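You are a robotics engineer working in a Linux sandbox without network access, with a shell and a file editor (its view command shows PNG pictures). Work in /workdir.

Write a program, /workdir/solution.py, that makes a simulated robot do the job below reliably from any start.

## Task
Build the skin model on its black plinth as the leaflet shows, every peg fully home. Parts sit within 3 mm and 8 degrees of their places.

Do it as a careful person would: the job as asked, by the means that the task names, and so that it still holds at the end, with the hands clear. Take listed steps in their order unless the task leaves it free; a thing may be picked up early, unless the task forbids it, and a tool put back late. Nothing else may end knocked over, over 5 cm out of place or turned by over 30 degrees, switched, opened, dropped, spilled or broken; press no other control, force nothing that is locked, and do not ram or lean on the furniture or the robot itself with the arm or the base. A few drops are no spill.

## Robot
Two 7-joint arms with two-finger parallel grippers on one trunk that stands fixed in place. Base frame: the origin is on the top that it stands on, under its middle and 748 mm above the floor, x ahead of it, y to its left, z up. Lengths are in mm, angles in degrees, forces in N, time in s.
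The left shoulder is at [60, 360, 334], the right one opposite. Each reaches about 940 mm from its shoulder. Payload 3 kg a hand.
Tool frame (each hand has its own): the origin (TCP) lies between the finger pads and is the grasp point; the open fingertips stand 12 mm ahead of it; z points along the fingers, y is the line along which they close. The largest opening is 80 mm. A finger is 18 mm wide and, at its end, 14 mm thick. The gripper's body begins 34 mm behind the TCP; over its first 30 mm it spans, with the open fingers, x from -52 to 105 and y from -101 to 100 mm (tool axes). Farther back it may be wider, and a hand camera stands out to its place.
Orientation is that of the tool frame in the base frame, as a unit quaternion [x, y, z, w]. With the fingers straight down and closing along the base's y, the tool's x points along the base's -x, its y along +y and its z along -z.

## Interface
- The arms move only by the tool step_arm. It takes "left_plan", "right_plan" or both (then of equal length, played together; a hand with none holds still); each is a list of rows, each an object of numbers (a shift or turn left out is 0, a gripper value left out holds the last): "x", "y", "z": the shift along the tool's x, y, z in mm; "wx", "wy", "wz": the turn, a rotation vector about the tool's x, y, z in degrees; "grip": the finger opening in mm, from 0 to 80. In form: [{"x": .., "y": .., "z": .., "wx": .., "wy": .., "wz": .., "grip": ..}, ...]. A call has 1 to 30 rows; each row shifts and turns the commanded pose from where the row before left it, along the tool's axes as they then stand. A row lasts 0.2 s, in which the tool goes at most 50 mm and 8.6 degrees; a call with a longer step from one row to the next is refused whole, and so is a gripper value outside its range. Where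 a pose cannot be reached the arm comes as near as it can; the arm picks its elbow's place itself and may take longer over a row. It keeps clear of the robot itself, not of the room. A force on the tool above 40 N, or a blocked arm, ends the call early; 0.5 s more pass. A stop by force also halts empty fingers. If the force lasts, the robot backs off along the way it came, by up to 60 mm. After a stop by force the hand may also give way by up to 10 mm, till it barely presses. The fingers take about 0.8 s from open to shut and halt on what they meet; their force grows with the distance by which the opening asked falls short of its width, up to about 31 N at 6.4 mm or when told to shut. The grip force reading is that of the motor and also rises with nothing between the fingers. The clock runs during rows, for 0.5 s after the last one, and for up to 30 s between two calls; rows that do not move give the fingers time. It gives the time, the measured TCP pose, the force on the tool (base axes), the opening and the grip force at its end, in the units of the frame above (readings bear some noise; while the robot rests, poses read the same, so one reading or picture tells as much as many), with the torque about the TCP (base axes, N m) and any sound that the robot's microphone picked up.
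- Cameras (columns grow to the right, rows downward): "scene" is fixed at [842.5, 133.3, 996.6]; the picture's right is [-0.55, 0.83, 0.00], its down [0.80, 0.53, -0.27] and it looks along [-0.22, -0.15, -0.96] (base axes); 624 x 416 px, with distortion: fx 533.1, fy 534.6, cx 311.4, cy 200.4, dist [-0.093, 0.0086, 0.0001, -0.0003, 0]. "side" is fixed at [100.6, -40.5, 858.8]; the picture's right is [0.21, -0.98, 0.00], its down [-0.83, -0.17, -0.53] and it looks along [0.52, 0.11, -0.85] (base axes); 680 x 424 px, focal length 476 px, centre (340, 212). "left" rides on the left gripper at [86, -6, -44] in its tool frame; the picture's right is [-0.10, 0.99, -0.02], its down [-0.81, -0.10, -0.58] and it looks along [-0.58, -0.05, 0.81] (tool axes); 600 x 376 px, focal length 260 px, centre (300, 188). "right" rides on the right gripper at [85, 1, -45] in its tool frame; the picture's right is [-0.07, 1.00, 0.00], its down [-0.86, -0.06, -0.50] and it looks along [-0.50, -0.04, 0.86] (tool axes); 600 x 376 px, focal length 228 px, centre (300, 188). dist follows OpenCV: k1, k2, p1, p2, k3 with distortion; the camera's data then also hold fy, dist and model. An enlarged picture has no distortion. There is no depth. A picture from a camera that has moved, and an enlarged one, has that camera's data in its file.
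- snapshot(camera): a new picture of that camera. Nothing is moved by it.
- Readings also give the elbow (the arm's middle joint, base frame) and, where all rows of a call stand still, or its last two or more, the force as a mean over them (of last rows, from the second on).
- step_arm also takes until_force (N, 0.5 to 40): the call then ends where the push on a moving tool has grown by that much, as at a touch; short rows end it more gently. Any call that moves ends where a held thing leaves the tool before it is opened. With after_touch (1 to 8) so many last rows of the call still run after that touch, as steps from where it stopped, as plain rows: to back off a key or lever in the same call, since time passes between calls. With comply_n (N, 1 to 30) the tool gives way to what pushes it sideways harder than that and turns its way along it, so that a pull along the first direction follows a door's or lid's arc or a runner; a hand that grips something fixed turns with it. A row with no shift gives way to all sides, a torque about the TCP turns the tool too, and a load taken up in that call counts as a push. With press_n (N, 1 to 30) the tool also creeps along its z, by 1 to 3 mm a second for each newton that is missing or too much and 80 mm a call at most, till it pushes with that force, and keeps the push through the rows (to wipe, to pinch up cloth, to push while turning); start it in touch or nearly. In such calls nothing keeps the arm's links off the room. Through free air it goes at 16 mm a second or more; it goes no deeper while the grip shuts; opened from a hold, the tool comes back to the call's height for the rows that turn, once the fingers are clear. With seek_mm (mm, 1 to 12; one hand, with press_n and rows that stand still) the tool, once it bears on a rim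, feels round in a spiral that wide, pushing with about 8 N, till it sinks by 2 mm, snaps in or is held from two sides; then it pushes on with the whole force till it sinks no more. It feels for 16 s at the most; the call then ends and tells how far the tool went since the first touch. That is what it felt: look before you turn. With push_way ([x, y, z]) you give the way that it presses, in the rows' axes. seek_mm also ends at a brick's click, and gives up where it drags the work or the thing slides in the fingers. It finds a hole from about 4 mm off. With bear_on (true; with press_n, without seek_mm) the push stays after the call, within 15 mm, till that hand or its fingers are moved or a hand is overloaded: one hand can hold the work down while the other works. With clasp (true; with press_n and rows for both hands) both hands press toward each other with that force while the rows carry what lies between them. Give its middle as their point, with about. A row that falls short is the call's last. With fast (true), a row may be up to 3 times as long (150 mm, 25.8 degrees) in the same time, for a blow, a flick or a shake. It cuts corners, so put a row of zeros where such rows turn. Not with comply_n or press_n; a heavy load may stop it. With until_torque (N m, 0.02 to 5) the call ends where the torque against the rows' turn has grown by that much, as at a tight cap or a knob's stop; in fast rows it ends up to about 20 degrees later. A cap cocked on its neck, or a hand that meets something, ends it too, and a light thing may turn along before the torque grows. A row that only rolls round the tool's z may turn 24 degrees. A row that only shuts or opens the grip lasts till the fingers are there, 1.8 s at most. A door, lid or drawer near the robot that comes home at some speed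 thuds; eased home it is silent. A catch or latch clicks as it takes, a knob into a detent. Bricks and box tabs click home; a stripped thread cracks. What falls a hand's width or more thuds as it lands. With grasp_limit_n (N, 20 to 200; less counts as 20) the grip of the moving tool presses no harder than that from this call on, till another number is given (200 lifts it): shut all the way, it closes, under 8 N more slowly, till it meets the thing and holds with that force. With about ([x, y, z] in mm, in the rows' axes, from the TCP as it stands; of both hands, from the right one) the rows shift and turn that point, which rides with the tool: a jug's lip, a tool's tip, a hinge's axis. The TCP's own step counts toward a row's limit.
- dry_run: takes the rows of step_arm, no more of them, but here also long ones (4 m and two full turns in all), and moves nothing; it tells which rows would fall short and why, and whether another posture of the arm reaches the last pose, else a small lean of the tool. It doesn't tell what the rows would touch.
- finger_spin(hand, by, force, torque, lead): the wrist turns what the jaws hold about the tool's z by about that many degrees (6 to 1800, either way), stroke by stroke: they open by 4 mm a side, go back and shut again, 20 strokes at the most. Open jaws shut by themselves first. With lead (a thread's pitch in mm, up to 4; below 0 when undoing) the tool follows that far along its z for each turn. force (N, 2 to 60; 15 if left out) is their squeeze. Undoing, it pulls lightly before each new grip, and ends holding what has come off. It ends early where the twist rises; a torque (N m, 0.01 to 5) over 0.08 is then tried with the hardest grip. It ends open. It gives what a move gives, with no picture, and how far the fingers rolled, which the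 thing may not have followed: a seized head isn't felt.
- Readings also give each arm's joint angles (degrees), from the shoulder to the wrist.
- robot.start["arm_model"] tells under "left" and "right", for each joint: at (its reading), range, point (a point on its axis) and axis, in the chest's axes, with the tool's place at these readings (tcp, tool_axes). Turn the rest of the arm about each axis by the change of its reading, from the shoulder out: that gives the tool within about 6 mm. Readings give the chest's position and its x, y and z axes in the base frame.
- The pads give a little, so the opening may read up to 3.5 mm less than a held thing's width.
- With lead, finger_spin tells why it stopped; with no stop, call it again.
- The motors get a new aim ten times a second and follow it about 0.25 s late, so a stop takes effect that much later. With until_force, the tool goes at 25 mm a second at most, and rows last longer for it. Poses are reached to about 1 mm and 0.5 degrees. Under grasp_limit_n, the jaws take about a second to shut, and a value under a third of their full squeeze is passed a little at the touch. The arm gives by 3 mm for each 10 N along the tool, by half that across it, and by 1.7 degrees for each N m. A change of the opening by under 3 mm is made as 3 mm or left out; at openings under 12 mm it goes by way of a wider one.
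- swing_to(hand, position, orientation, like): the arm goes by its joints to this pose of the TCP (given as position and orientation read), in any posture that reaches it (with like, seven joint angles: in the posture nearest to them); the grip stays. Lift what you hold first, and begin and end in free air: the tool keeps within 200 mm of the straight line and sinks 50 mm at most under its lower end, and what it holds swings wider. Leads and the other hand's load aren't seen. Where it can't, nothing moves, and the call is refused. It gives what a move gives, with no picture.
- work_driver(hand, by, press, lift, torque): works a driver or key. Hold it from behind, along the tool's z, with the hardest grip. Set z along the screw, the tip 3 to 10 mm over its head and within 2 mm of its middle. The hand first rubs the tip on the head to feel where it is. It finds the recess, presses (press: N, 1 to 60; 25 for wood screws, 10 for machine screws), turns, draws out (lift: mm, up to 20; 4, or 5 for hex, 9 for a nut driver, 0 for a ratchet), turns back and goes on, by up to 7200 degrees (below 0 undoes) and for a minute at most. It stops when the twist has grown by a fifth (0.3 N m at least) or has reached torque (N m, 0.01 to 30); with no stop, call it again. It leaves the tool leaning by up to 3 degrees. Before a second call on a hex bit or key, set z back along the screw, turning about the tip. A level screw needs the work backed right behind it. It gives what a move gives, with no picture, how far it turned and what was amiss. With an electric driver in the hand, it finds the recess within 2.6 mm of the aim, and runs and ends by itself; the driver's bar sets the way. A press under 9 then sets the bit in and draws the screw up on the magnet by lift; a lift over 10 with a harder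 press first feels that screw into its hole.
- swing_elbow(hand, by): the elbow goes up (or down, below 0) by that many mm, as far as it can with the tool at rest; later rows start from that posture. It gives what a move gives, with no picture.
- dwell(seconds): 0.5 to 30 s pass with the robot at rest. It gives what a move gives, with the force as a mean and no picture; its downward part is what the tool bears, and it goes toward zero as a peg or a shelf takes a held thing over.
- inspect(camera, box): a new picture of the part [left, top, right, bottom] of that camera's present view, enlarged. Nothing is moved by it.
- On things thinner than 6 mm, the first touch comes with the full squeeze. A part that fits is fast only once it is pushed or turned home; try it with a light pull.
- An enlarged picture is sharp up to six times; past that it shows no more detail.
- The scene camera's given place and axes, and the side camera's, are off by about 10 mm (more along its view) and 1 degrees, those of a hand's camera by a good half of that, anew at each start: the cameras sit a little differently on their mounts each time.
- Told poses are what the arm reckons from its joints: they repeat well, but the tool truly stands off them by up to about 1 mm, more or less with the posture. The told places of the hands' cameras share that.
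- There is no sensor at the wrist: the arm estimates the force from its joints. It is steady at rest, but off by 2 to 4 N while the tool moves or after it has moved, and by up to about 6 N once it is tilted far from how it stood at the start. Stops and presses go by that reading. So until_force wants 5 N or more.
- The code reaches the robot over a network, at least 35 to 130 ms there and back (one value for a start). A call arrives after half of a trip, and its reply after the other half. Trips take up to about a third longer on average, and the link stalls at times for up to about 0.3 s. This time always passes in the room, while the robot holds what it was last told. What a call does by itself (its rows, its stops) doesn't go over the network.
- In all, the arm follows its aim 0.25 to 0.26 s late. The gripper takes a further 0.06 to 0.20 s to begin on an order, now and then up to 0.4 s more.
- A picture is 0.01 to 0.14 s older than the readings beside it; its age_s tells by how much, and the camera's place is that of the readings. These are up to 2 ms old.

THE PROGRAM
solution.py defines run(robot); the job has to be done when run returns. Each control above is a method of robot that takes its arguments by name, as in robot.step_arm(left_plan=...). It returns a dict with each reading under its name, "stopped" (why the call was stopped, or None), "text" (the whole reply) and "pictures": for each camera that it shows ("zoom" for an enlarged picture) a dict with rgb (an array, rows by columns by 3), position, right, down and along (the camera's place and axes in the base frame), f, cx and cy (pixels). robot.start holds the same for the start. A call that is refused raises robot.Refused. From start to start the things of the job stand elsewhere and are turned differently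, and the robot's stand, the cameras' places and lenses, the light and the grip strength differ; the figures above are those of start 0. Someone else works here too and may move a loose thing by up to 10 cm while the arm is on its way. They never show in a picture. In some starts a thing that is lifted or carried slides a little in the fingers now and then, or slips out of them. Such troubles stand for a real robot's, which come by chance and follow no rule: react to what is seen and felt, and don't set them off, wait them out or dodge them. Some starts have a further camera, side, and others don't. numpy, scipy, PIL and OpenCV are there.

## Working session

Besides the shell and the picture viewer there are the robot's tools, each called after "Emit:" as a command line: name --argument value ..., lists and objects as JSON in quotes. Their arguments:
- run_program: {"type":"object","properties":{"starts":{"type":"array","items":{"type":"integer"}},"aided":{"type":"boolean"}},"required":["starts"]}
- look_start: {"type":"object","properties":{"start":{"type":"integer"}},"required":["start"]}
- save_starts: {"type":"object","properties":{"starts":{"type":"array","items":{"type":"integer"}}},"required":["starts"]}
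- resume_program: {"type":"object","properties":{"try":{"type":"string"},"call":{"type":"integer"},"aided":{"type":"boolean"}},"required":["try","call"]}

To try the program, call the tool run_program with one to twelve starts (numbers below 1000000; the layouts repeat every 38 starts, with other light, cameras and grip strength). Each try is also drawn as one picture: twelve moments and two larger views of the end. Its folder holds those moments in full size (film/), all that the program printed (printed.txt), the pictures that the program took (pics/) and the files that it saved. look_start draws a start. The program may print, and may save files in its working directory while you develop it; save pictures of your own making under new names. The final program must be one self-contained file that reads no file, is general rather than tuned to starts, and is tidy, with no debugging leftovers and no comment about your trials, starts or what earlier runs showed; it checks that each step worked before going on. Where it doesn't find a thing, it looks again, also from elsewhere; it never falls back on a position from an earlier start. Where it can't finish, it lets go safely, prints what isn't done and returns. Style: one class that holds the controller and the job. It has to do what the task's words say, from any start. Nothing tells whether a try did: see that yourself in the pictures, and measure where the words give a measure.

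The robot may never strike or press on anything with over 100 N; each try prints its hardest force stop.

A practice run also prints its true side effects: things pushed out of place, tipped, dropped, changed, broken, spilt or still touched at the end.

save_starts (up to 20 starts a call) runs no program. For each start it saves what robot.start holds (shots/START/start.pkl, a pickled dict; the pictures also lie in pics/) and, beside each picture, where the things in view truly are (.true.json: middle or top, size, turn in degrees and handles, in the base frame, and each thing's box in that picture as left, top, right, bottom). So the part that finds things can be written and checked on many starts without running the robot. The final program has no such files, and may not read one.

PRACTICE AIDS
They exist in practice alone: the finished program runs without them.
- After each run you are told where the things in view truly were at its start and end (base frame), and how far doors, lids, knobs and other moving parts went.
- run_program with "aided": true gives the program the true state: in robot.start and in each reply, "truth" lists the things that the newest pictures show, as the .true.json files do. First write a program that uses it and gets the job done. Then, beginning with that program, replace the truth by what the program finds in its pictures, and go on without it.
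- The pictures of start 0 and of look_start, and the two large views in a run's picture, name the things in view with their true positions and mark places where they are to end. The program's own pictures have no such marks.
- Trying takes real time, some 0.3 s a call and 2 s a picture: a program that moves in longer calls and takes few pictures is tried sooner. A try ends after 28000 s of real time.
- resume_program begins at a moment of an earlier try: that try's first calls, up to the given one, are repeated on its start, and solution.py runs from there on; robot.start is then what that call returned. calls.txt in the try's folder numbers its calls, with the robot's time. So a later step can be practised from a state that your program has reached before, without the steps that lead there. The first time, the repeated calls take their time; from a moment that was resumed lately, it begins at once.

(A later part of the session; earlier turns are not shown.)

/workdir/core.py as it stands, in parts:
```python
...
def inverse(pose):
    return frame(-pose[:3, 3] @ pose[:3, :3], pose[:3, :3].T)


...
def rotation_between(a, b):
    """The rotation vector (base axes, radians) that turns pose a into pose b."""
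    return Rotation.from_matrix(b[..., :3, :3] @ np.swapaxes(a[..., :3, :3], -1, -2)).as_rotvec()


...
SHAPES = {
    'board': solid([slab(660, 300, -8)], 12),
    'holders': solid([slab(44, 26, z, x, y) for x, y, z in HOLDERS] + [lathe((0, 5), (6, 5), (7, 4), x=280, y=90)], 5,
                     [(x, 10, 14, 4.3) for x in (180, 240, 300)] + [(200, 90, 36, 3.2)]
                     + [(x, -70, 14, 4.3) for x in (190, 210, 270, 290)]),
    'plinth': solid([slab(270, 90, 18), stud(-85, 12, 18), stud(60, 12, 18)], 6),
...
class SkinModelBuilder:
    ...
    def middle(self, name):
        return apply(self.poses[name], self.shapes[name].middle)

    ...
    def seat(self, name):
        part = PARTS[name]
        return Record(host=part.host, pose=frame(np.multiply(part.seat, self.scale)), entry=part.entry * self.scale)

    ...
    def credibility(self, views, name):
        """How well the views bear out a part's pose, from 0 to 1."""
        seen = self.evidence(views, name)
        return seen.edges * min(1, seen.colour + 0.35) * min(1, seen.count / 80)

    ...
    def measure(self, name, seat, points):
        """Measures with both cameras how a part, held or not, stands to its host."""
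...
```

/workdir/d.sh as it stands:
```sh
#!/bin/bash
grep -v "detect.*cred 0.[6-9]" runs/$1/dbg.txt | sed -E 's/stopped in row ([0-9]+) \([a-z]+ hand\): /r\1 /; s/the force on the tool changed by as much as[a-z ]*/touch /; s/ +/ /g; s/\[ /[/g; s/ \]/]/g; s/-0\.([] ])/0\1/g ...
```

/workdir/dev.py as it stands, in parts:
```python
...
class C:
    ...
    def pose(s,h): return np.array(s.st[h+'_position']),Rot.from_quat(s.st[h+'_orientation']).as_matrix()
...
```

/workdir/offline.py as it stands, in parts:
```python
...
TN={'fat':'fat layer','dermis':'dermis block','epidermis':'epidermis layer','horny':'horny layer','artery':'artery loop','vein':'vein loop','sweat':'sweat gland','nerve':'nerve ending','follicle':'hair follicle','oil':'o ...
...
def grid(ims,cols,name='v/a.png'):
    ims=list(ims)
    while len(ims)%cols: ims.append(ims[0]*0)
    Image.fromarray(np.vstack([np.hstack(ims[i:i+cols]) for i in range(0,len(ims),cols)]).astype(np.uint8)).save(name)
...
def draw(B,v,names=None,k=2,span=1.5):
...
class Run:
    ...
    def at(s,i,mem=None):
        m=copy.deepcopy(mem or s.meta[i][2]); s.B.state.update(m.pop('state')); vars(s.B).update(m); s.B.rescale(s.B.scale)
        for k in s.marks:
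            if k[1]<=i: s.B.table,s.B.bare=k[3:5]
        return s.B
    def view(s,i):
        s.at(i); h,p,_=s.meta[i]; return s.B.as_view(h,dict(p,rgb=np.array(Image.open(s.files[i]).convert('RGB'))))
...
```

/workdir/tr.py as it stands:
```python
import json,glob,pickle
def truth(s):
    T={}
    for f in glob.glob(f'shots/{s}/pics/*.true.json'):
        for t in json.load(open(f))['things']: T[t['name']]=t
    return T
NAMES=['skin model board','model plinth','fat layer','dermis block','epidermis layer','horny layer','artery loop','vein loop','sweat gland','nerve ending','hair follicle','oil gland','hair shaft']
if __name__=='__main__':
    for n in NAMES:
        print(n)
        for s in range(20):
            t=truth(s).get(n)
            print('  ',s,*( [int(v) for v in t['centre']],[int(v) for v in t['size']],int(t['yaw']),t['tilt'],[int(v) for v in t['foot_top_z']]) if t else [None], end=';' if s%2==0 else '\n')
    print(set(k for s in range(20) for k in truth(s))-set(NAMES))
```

Emit:
run_program --starts '[4,2,5,0]'

```text
start 4: the program ran to its end; ended at 945 s after 645 calls; force stops 0; side effects: none; picture: runs/013_start4/film.png
truly, at the start (base frame, mm): fat layer middle [604.0, -316.0, 20.0], turned 24.0 degrees; dermis block middle [557.0, -181.0, 36.0], turned 12.0 degrees; epidermis layer middle [444.0, 0.0, 15.0], turned -90.0 degrees; horny layer middle [509.0, -13.0, 11.0], turned -76.0 degrees; artery loop middle [405.0, 245.0, 37.0], turned 178.0 degrees; vein loop middle [647.0, 146.0, 37.0], turned -88.0 degrees; sweat gland middle [550.0, 202.0, 43.0], turned 142.0 degrees; nerve ending middle [691.0, 194.0, 24.0], turned 25.0 degrees; hair follicle middle [578.0, 299.0, 41.0], turned -79.0 degrees;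 oil gland middle [352.0, 256.0, 2.0], turned 59.0 degrees; hair shaft middle [439.0, 185.0, 49.0], turned 127.0 degrees; model plinth middle [591.0, -8.0, 16.0], turned 93.0 degrees; skin model board middle [553.0, -10.0, 16.0], turned 93.0 degrees; skin model leaflet middle [245.0, -110.0, 128.0], turned 88.0 degrees; red lead middle [417.0, 468.0, -2.0]; red plug middle [480.0, 564.0, 2.0], turned -136.0 degrees
truly, at the end (base frame, mm): fat layer middle [591.0, -8.0, 38.0], turned 93.0 degrees; dermis block middle [577.0, -9.0, 80.0], turned 93.0 degrees; epidermis layer middle [578.0, -8.0, 117.0], turned 93.0 degrees; horny layer middle [580.0, -47.0, 129.0], turned 93.0 degrees; artery loop middle [610.0, -98.0, 70.0], turned 93.0 degrees; vein loop middle [608.0, -50.0, 70.0], turned -87.0 degrees; sweat gland middle [602.0, 46.0, 76.0], turned 148.0 degrees; nerve ending middle [599.0, 87.0, 64.0], turned 11.0 degrees; hair follicle middle [605.0, 1.0, 73.0], turned -127.0 degrees; oil gland middle [604.0, 0.0, 89.0], turned 39.0 degrees; hair shaft middle [605.0, 1.0, 128.0], turned 165.0 degrees; red plug middle [408.0, 575.0, 2.0], turned 155.0 degrees; red plug middle [480.0, 564.0, 2.0], turned -136.0 degrees; black lead middle [361.0, -606.0, -1.0]; red lead middle [417.0, 468.0, -2.0]; blue lead middle [295.0, 551.0, 4.0]
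Looking again, as the epidermis layer is no longer where it was.
Looking again, as the horny layer does not go home.
Not fitted: nothing

start 2: the program ran to its end; ended at 731 s after 545 calls; force stops 0; side effects: none; picture: runs/013_start2/film.png
truly, at the start (base frame, mm): fat layer middle [505.0, -289.0, 20.0], turned 43.0 degrees; dermis block middle [506.0, -141.0, 35.0], turned -179.0 degrees; epidermis layer middle [415.0, 42.0, 15.0], turned -85.0 degrees; horny layer middle [472.0, 45.0, 12.0], turned -87.0 degrees; artery loop middle [525.0, 252.0, 37.0], turned 105.0 degrees; vein loop middle [649.0, 335.0, 29.0], turned -80.0 degrees; sweat gland middle [595.0, 244.0, 43.0], turned -14.0 degrees; nerve ending middle [633.0, 234.0, 31.0], turned 124.0 degrees; hair follicle middle [321.0, 306.0, 33.0], turned -72.0 degrees; oil gland middle [553.0, 373.0, 3.0], turned 15.0 degrees; hair shaft middle [424.0, 214.0, 49.0], turned -82.0 degrees; red lead middle [382.0, 544.0, 0.0]; model plinth middle [555.0, 36.0, 16.0], turned 93.0 degrees; skin model board middle [518.0, 34.0, 17.0], turned 93.0 degrees; blue lead middle [308.0, 557.0, 0.0]; red plug middle [397.0, 651.0, 3.0], turned -66.0 degrees
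truly, at the end (base frame, mm): fat layer middle [556.0, 36.0, 37.0], turned 93.0 degrees; dermis block middle [542.0, 35.0, 78.0], turned 93.0 degrees; epidermis layer middle [542.0, 35.0, 113.0], turned 94.0 degrees; horny layer middle [545.0, -2.0, 125.0], turned 94.0 degrees; artery loop middle [574.0, -51.0, 68.0], turned 94.0 degrees; vein loop middle [572.0, -5.0, 68.0], turned -87.0 degrees; sweat gland middle [566.0, 88.0, 74.0], turned -28.0 degrees; nerve ending middle [563.0, 127.0, 63.0], turned 106.0 degrees; hair follicle middle [569.0, 44.0, 72.0], turned -62.0 degrees; oil gland middle [568.0, 44.0, 86.0], turned -16.0 degrees; hair shaft middle [569.0, 44.0, 124.0], turned -108.0 degrees; black plug middle [380.0, -542.0, 3.0], turned 145.0 degrees; black plug middle [351.0, -556.0, 3.0], turned -31.0 degrees; red lead middle [382.0, 544.0, 0.0]; yellow lead middle [453.0, -509.0, 0.0]; yellow plug middle [424.0, -628.0, 3.0], turned -171.0 degrees
The skin model is built.

start 5: the program ran to its end; ended at 835 s after 607 calls; force stops 0; side effects: none; picture: runs/013_start5/film.png
truly, at the start (base frame, mm): fat layer middle [443.0, -212.0, 19.0], turned -175.0 degrees; dermis block middle [503.0, -111.0, 35.0], turned 1.0 degrees; epidermis layer middle [387.0, 36.0, 14.0], turned -87.0 degrees; horny layer middle [462.0, 61.0, 10.0], turned -92.0 degrees; artery loop middle [461.0, 274.0, 36.0], turned -63.0 degrees; vein loop middle [501.0, 392.0, 28.0], turned 66.0 degrees; sweat gland middle [595.0, 217.0, 42.0], turned 4.0 degrees; nerve ending middle [657.0, 164.0, 23.0], turned 75.0 degrees; hair follicle middle [514.0, 444.0, 32.0], turned 89.0 degrees; oil gland middle [562.0, 428.0, 1.0], turned 37.0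 degrees; hair shaft middle [423.0, 256.0, 49.0], turned 87.0 degrees; model plinth middle [539.0, 58.0, 15.0], turned 87.0 degrees; skin model board middle [500.0, 60.0, 15.0], turned 87.0 degrees; red lead middle [420.0, 581.0, -3.0]; skin model leaflet middle [193.0, -7.0, 127.0], turned 92.0 degrees; blue lead middle [366.0, 593.0, -1.0]
truly, at the end (base frame, mm): fat layer middle [538.0, 57.0, 37.0], turned 87.0 degrees; dermis block middle [524.0, 58.0, 79.0], turned 87.0 degrees; epidermis layer middle [525.0, 58.0, 116.0], turned 88.0 degrees; horny layer middle [523.0, 20.0, 128.0], turned 88.0 degrees; artery loop middle [548.0, -35.0, 69.0], turned -92.0 degrees; vein loop middle [550.0, 13.0, 69.0], turned 88.0 degrees; sweat gland middle [555.0, 110.0, 75.0], turned -21.0 degrees; nerve ending middle [556.0, 151.0, 63.0], turned 49.0 degrees; hair follicle middle [552.0, 64.0, 72.0], turned 13.0 degrees; oil gland middle [552.0, 64.0, 88.0], turned -37.0 degrees; hair shaft middle [552.0, 64.0, 127.0], turned 91.0 degrees; yellow plug middle [386.0, -589.0, 1.0], turned -147.0 degrees; red lead middle [420.0, 581.0, -3.0]; blue lead middle [366.0, 593.0, -1.0]; yellow plug middle [332.0, -582.0, 1.0], turned -18.0 degrees; yellow lead middle [357.0, -473.0, -3.0]
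Looking again, as the hair shaft does not show where it should be.
The skin model is built.

start 0: the program ran to its end; ended at 581 s after 377 calls; force stops 0; side effects: none; picture: runs/013_start0/film.png
truly, at the start (base frame, mm): fat layer middle [555.0, -249.0, 16.0], turned 163.0 degrees; dermis block middle [516.0, -116.0, 31.0], turned -16.0 degrees; epidermis layer middle [372.0, 201.0, 8.0], turned 82.0 degrees; horny layer middle [461.0, 59.0, 7.0], turned -77.0 degrees; artery loop middle [610.0, 291.0, 33.0], turned 23.0 degrees; vein loop middle [667.0, 359.0, 33.0], turned -149.0 degrees; sweat gland middle [649.0, -2.0, 39.0], turned -53.0 degrees; nerve ending middle [663.0, 293.0, 27.0], turned 84.0 degrees; hair follicle middle [485.0, 338.0, 36.0], turned -25.0 degrees; oil gland middle [570.0, 414.0, -2.0], turned -119.0 degrees; hair shaft middle [445.0, 261.0, 45.0], turned 86.0 degrees; model plinth middle [554.0, 63.0, 11.0], turned 86.0 degrees; skin model board middle [517.0, 65.0, 12.0], turned 86.0 degrees; red lead middle [502.0, 582.0, -5.0]; blue lead middle [390.0, 566.0, -5.0]; red plug middle [536.0, 666.0, -2.0], turned 16.0 degrees
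truly, at the end (base frame, mm): fat layer middle [555.0, 63.0, 33.0], turned 86.0 degrees; dermis block middle [516.0, -116.0, 31.0], turned -16.0 degrees; epidermis layer middle [354.0, 204.0, 3.0], turned 94.0 degrees; horny layer middle [386.0, 459.0, 0.0], turned -36.0 degrees; artery loop middle [561.0, -28.0, 65.0], turned -95.0 degrees; vein loop middle [565.0, 19.0, 65.0], turned 85.0 degrees; sweat gland middle [572.0, 114.0, 71.0], turned -53.0 degrees; nerve ending middle [576.0, 155.0, 59.0], turned 77.0 degrees; hair follicle middle [476.0, 266.0, 8.0], turned -159.0 degrees; oil gland middle [570.0, 414.0, -2.0], turned -119.0 degrees; hair shaft middle [446.0, 261.0, 45.0], turned 86.0 degrees; yellow plug middle [408.0, -539.0, -2.0], turned -137.0 degrees; yellow plug middle [362.0, -530.0, -2.0], turned -149.0 degrees; blue lead middle [390.0, 566.0, -5.0]; black plug middle [297.0, -510.0, -2.0], turned -15.0 degrees; red lead middle [502.0, 582.0, -5.0]
Looking again, as the fingers did not close on the epidermis layer.
Looking again, as the sweat gland slipped out of the fingers.
Looking again, as the hair follicle slipped out of the fingers.
Not fitted: hair follicle, oil gland, hair shaft, dermis block, epidermis layer, horny layer
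```

```bash
cd /workdir && ./d.sh 013_start4 | tail -n +62
```

```text
#86 PLAN oil->follicle right c1.0 x0 z14 p0 o40/40 [352.3 255.7 2.2]
#87 close [0 .5 .3 -.1 .6 .4] .61
#89 close [0 -.3 -.1 -.5 -.3 .1] .81
#89 watch [436.6 163.9 268.5] gap 23.0
#91 meas [.5 -.3 -1 0 -.2 0] seat [-1.3 0 52.9 -.2 -1.2 -.2] .89
#93 meas [.2 .1 .5 -.4 .2 .8] seat [.4 -.7 35.3 -.4 -.1 .9] .88
#93 stop right r20 touch [604.2 -.4 96.3] [.2 -1.9 1.2]
#95 meas [-.6 .1 -.5 .8 .1 .2] seat [-.8 -.2 -.9 .5 -.6 .2] .84
#97 meas [-.3 .3 -.2 -.6 .5 0] seat [-.6 .2 -1.4 -.2 .3 .1] .78
#97 PLAN hair->follicle left c0.3 x0 z69 p0 o21/21 [439 184.7 48.1]
#98 close [1 -.2 -.1 .2 -.3 .2] .85
#100 close [.5 0 .1 0 -.3 .2] .94
#100 watch [791.7 -187.7 221.2] gap 5.1
#102 meas [-1.4 0 .1 0 .9 0] seat [-2.5 .8 51.8 .2 .8 -.1] .97
#104 meas [-.1 .1 .4 .1 0 -.9] seat [-.1 -.8 32.7 -.5 -.3 -.5] .96
#104 stop left r21 touch [604.8 -.8 150.8] [-.6 1.7 .8]
#106 meas [.5 -.4 -.2 -.4 -.3 -.1] seat [.5 -.1 -3.3 -.3 -.4 -.1] .51
#108 meas [.1 0 0 .7 -.9 0] seat [.6 .1 -3.2 .1 -1.2 -.1] .95
#108 PLAN dermis->fat right c4.2 x-17 z56 p12 o43/43 [556.5 -181.1 35.6]
#109 close [0 .1 -.1 -.1 -.1 0] .97
#111 close [0 .2 -.1 .2 0 0] .92
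#111 watch [341.2 123.8 174.2] gap 26.7
#113 meas [-.5 -.1 -.1 -.3 -.1 0] seat [-.6 26.4 33 -.2 .1 .2] .93
#115 meas [-.3 -.3 -.3 -.1 0 0] seat [-.3 -.5 13.8 -.3 .1 .2] .95
#115 stop right r10 touch [577.6 -25.3 103.1] [-.3 -1.7 .8]
#117 meas [-.1 .4 .2 -.3 0 -.1] seat [.2 -.1 .1 -.2 0 .1] .92
#119 meas [0 .1 0 -.1 0 .1] seat [.1 0 .1 -.3 0 .2] .96
#119 PLAN epidermis->dermis right c6.0 x-17 z15 p12 o43/43 [443.7 -.5 14]
#120 close [.1 -.3 -.1 .5 .6 0] .89
#122 SETBACK the epidermis layer is no longer where it was
#122 survey
#138 still vein True .45
#138 still follicle True .43
#138 surveyed; missing [] next 'epidermis'
#138 PLAN epidermis->dermis right c6.4 x-10 z28 p0 o23/23 [485.5 -39.6 14.1]
#139 close [-.2 0 0 .6 .1 0] .95
#141 close [0 -.1 .4 -.2 -.1 0] .92
#141 stop right r7 touch [485.4 -30.5 30.3] [.3 .1 -.7]
#141 watch [573.8 260.9 213.6] gap 6.2
#143 meas [-1 .9 -.7 -.2 0 -.1] seat [-.9 27.3 31.8 -.3 .1 .3] .89
#145 meas [-.4 .2 .3 .1 -.1 -.3] seat [-.2 0 14.3 -.2 -.1 0] .78
#145 stop right r10 touch [578.3 -16.8 133.1] [1.8 -3.3 -1.6]
#147 meas [.3 .4 -.6 2.6 -.1 -.1] seat [-.2 0 -.8 2.4 -.1 -.1] .83
#149 meas [.6 .4 -.4 -.5 -.3 -.1] seat [.4 .5 -1.2 1.9 -.4 -.2] .75
#149 PLAN horny->epidermis left c1.3 x0 z17 p0 o43/43 [489.3 361.3 .5]
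#150 close [-.9 .3 -.2 0 .1 0] .96
#152 close [-.1 0 .2 0 0 0] .84
#152 watch [348.3 -179.6 223.7] gap 26.2
#154 meas [.3 2.6 .8 6 .2 -.2] seat [1.2 27.9 33.6 6.2 .3 0] .70
#156 meas [-.3 -1.6 .6 .1 0 .1] seat [-.5 -1.1 13.3 .4 -.3 .2] .73
#156 stop left r10 touch [578 -47.6 135.4] [-.9 1.7 1.1]
#158 meas [.1 .4 0 .5 .2 0] seat [-.6 .3 1.1 .5 .5 -.4] .72
#160 meas [.2 .6 -.6 0 -.1 -.1] seat [.1 1.7 20.7 .5 .2 -.4] .71
#162 meas [-.4 .9 .7 .1 .2 0] seat [-.5 .8 14.2 -.1 -.2 .1] .72
#162 stop left r7 touch [580 -47.6 142.5] [-1.2 .4 1.3]
#164 meas [.3 -1.6 -.3 -.5 .4 -.1] seat [-.5 -1.8 8.1 -.5 .5 .1] .72
#166 meas [.2 -.2 -.6 .3 0 0] seat [.1 -1.6 20.9 -.3 .3 .1] .72
#168 meas [-.2 .2 .8 -.2 0 .1] seat [.1 0 14.2 -.1 0 -.3] .72
#168 stop left r13 touch [577.9 -47.5 135.3] [-.4 2 1.1]
#170 meas [.3 .6 .2 .8 .6 -.2] seat [.1 .7 1.2 .7 .6 0] .70
#170 SETBACK the horny layer does not go home
#170 stop left r13 touch [488.4 362.2 11.2] [-1.7 .5 .5]
#170 survey
#186 still vein True .47
#186 still follicle True .46
#186 still horny False .30
#186 surveyed; missing [] next 'horny'
#186 PLAN horny->epidermis left c2.1 x-0 z20 p0 o43/43 [488.9 359.8 2]
#187 close [0 .8 -.4 4 -.7 0] .95
#189 close [-.3 .2 -.6 0 .4 .1] .91
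#189 watch [349.2 -180.5 222.7] gap 26.0
#191 meas [-.1 2.6 .3 7.9 .4 -.5] seat [.1 28.5 32.7 7.8 .5 -.3] .70
#193 meas [.2 0 .8 1.2 -.1 .1] seat [0 -.5 14.2 1.2 -.2 -.1] .73
#193 stop left r8 touch [578.5 -47 139.5] [-1.7 -1.5 1.7]
#195 meas [.9 -1.2 -.6 -.2 .2 .1] seat [.5 -1.3 .7 -.3 .5 0] .73
#197 meas [-.6 .9 -1.3 4.7 0 .1] seat [-.1 -.3 -.6 4.4 .4 .1] .71
#197 end
```

View /workdir/runs/013_start2/film.png

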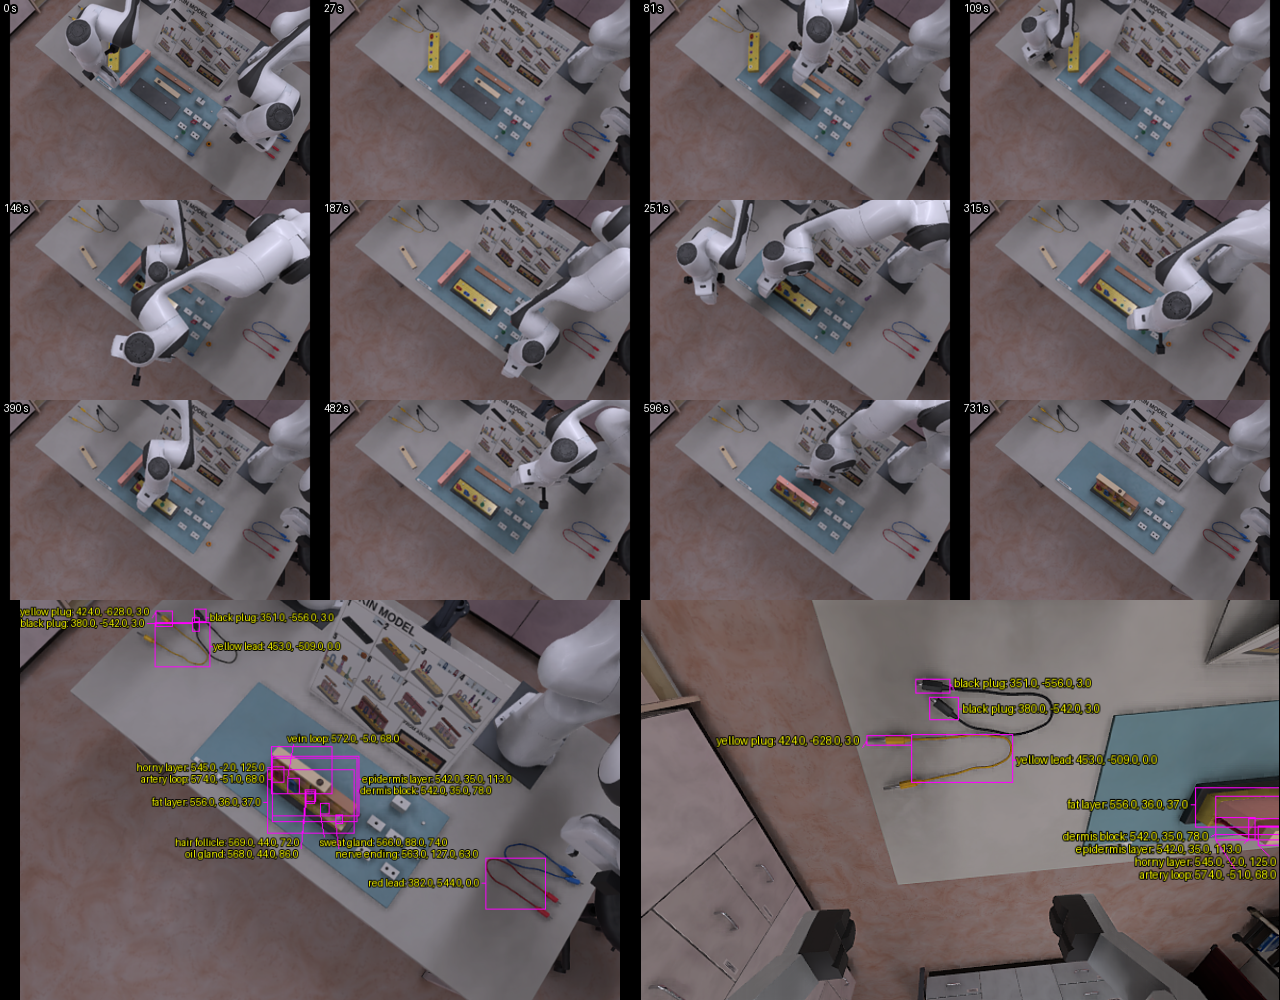

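```bash
cd /workdir && ls runs/013_start4 && cat > /tmp/a.py <<'E'
from offline import *
R=Run('013_start4'); ims=[]
for i in (191,192,195,196):
    v=R.view(i); B=R.at(min(i+2-(i-191)%2,196)); ims.append(draw(B,v,['horny','epidermis','dermis'],1))
grid(ims,2)
E
PYTHONPATH=. python3 /tmp/a.py
```

```text
calls.txt
dbg.txt
film
film.png
meta.pkl
pics
printed.txt
solution.py
start.pklTraceback (most recent call last):
  File "/tmp/a.py", line 1, in <module>
    from offline import *
  File "/workdir/offline.py", line 1, in <module>
    import pickle,cv2,numpy as np,time
ModuleNotFoundError: No module named 'cv2'
```

View /workdir/v/a.png

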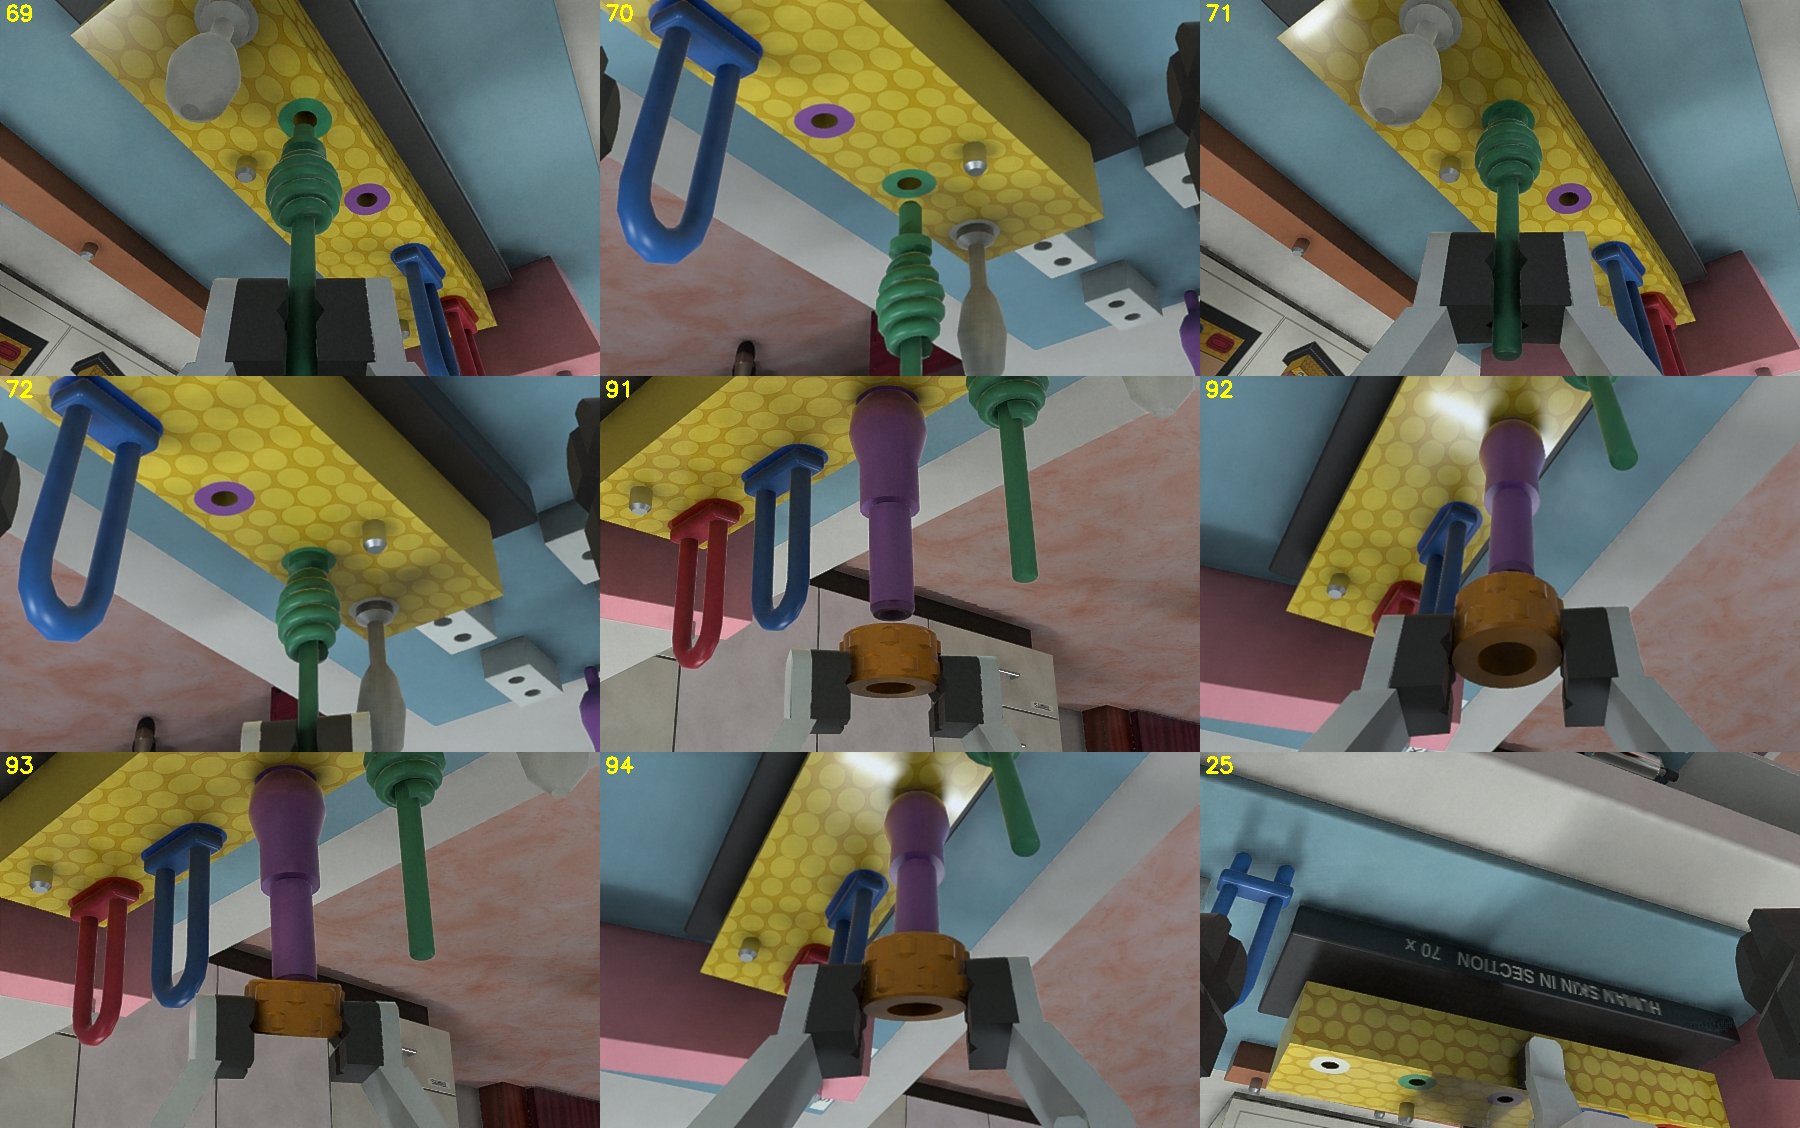

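```bash
cd /workdir && cp /tmp/a.py a.py && python3 a.py
```

```text
(no output)
```

View /workdir/v/a.png

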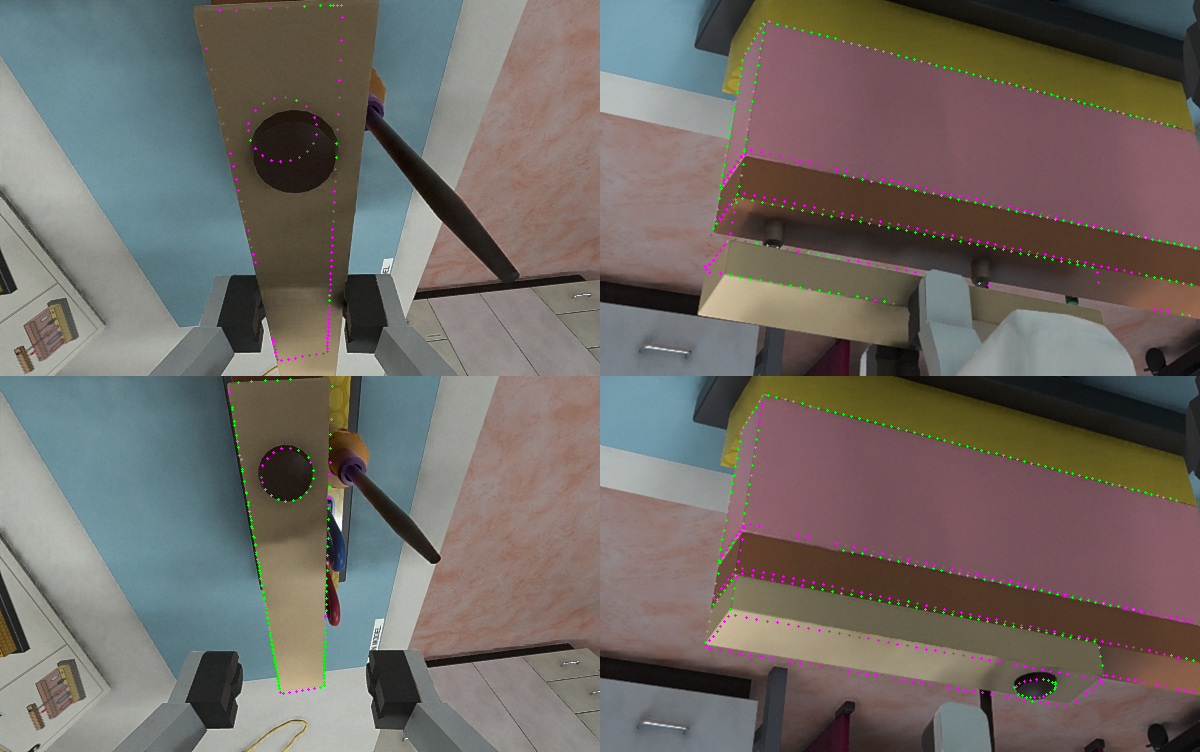

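```bash
cd /workdir && cat > a.py <<'E'
from offline import *
for s in (4,2,5,0):
    R=Run(f'013_start{s}'); B=R.at(len(R.meta)-1); T=truth(s)
    sc=T['model plinth']['size'][0]/270
    print(s,'scale',round(B.scale,4),round(sc,4), 'mount err',[np.r_[B.mount_error[h][:3,3],np.degrees(K.rotation_between(K.UPRIGHT,B.mount_error[h]))].round(1) for h in K.HANDS])
    if s==4:
        for n in K.PARTS: print(n,np.array(T[TN[n]]['size'])/sc,(K.SHAPES[n].high-K.SHAPES[n].low).round(1),B.middle(n).round(1))
        print(B.middle('plinth'),T['model plinth']['centre'])
E
python3 a.py; head -c 600 runs/013_start4/calls.txt; cat runs/013_start4/printed.txt | head -c 300
```

```text
4 scale 0.9599 0.963 mount err [array([ 1.3,  4.2, 10.7,  0. , -0.6,  0.3]), array([  4.5,   2.3, -15. ,  -0.3,   0.1,  -0.1])]
fat [239.88  58.15  36.35] [240.  58.  36.] [590.7  -8.3  37.2]
vein [32.19 12.46 70.62] [32.  11.6 69.5] [606.9 -51.   68.3]
artery [32.19 12.46 70.62] [32.  11.6 69.5] [609.3 -98.2  68.3]
nerve [16.62 16.62 59.19] [16.6 16.6 59. ] [598.9  86.4  63.8]
sweat [20.77 20.77 84.12] [20.4 20.4 83. ] [601.5  45.5  76.5]
follicle [22.85 22.85 77.88] [22.8 22.8 78. ] [604.1   0.5  74.3]
oil [24.92 24.92 13.5 ] [25. 25. 14.] [603.6  -0.1  87.9]
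hair [ 5.19  5.19 94.5 ] [ 5.  5. 95.] [604.1   0.1 127.2]
dermis [239.88  28.04  67.5 ] [240.  28.  68.] [576.1  -9.   79.6]
epidermis [239.88  28.04  23.88] [240.  28.  24.] [575.9  -8.7 114.8]
horny [159.92  28.04  16.62] [160.  28.  17.] [579.6 -46.6 127.2]
[590.75  -8.4   14.3 ] [591.0, -8.0, 16.0]
2 scale 0.9245 0.9259 mount err [array([ 0.8,  4.1, -1.9, -0.7,  0. , -0. ]), array([-3. ,  4.6, -5.4,  0.2,  0.1,  0.1])]
5 scale 0.9588 0.963 mount err [array([-5.1, -5.2,  4.5,  0.3,  0.2,  0.1]), array([-1.2,  3.6,  1.7, -0.7,  0. , -0.3])]
0 scale 0.9469 0.9481 mount err [array([-5.5, -1.1,  7.6, -0.2, -0.6,  0.4]), array([-0.3,  7. ,  1.3, -0.1, -0.4, -0.1])]
1 0.1 s snapshot
2 0.2 s snapshot
3 2.6 s swing_to
4 4.6 s swing_to
5 7.1 s swing_to
6 7.2 s snapshot
7 10.3 s swing_to
8 10.4 s snapshot
9 14.2 s swing_to
10 14.3 s snapshot
11 16.0 s swing_to
12 16.1 s snapshot
13 18.3 s swing_to
14 18.4 s snapshot
15 22.4 s swing_to
16 22.6 s snapshot
17 25.5 s swing_to
18 25.7 s snapshot
19 27.4 s swing_to
20 27.6 s snapshot
21 30.6 s swing_to
22 32.3 s swing_to
23 32.4 s snapshot
24 34.6 s swing_to
25 34.8 s snapshot
26 38.2 s swing_to
27 38.3 s snapshot
28 40.3 s swing_to
29 40.4 s snapshot
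30 42.7 s swing_to
31 42.8 s snapshot
32 46.6 s swing_to
33 46.8Looking again, as the epidermis layer is no longer where it was.
Looking again, as the horny layer does not go home.
Not fitted: nothing
```

```bash
cd /workdir && cat > a.py <<'E'
from offline import *
R=Run('013_start4'); ims=[]
for i,j in ((196,196),(118,119),(117,119),(147,149)):
    v=R.view(i); B=R.at(j); print(v.hand, v.f, v.pose[:3,3]); ims.append(draw(B,v,[n for n in ['plinth','fat','horny','epidermis','dermis'] if n in B.poses],1.5))
grid(ims,2)
E
python3 a.py
```

```text
right 850.0 [ 262.59 -226.1   280.2 ]
right 256.9 [ 580.32 -132.91  181.2 ]
left 638.1 [275.52 164.89 211.63]
left 727.4 [576.1  338.33 250.24]
```

View /workdir/v/a.png

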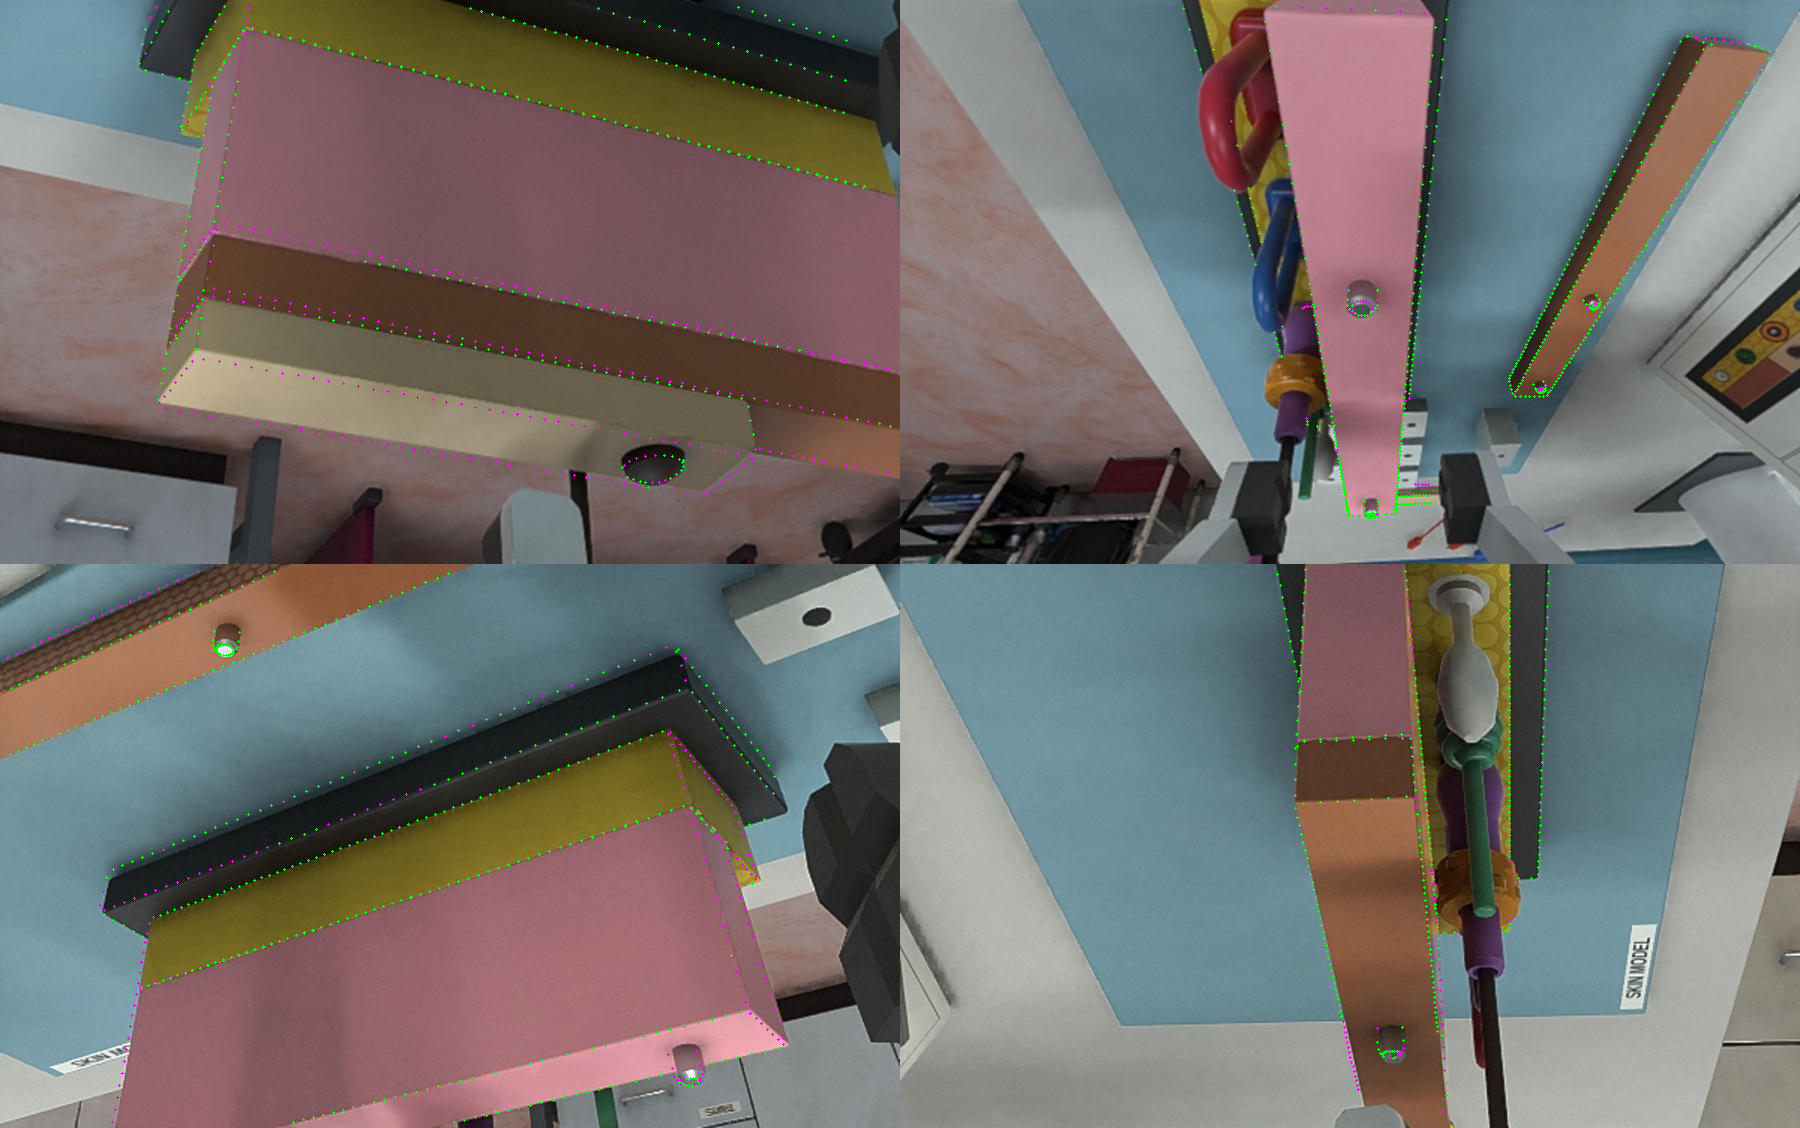

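```bash
cd /workdir && cat >> offline.py <<'E'
def remeasure(R,i,name,seat=None):
    V=[R.view(i),R.view(i+1)]; B=R.at(i); it=iter(V); B.look=lambda *a: next(it); seat=seat or B.seat(name); p=B.poses[name]
    try: B.measure(name,seat,None)
    except K.Setback as e: print(e)
    del B.look
    d=lambda a,b:np.r_[(K.inverse(a)@b)[:3,3],np.degrees(K.rotation_between(K.UPRIGHT,K.inverse(a)@b))].round(1)
    print(i,name,d(p,B.poses[name]),d(B.poses[seat.host]@seat.pose,B.poses[name]),'%.2f'%B.credibility(V,name))
    return B,V
E
cat > a.py <<'E'
from offline import *
R=Run('013_start4'); ims=[]
for i in (189,195):
    B,V=remeasure(R,i,'horny'); ims+=[draw(B,v,['horny'],1.5) for v in V]
grid(ims,2)
E
python3 a.py; for s in 2 5; do ./d.sh 013_start$s | grep -A12 "PLAN horny->epi"; done
```

```text
189 horny [-0.1  2.6  0.3  7.9  0.4 -0.5] [ 0.1 28.5 32.7  7.8  0.5 -0.3] 0.70
195 horny [-0.6  0.9 -1.3  4.7 -0.   0.1] [-0.1 -0.3 -0.6  4.4  0.4  0.1] 0.71
#142 PLAN horny->epidermis right c2.6 x-0 z17 p0 o42/42 [613.2 -379.2 2.3]
#143 close [1.1 -.2 -.4 0 .4 0] .90
#145 close [-.3 -.2 -.2 -.5 -.8 .1] .89
#145 watch [312.1 132.7 223.2] gap 25.2
#147 meas [.2 -.4 3.3 2.1 .1 -.3] seat [.1 25.2 35.4 2 0 -.2] .69
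#149 meas [.2 1.2 -.9 3.5 -.2 .3] seat [.3 1.1 12.8 3.6 -.4 .1] .75
#149 stop right r8 touch [543.9 -2.1 132] [.2 -.3 1.8]
#151 meas [-.4 .2 -.1 1.6 .1 -.1] seat [.2 .9 .3 1.7 -.1 0] .74
#153 meas [-.1 -.5 -1.3 3.9 0 .2] seat [.1 .5 -1 5.7 -.1 .3] .75
#153 survey
#169 surveyed; missing [] unbuilt []
#169 end
#167 PLAN horny->epidermis left c3.7 x-0 z17 p12 o43/43 [359.9 420.8 .1]
#168 close [-.7 1.4 0 0 -.2 .2] .94
#170 close [0 -.5 0 -1 .1 -.2] .78
#170 watch [379.8 -118.9 200.2] gap 26.3
#172 meas [.8 .7 -.3 1 .3 -.1] seat [1.1 26.3 32.8 1.1 -.1 -.1] .62
#174 meas [.1 .5 1.6 6.4 .1 0] seat [.2 1.3 15.2 6.6 .4 -.3] .60
#174 stop left r9 touch [521.2 18.7 135.5] [-.1 .4 3]
#176 meas [-.3 .3 0 1.4 0 0] seat [-.5 .2 .5 1.2 .2 .1] .67
#178 meas [.4 1 -.8 4.2 -.2 .2] seat [-.2 1.2 -.3 5.4 0 .3] .71
#178 survey
#194 still vein True .44
#194 still artery True .49
#194 still sweat True .46
```

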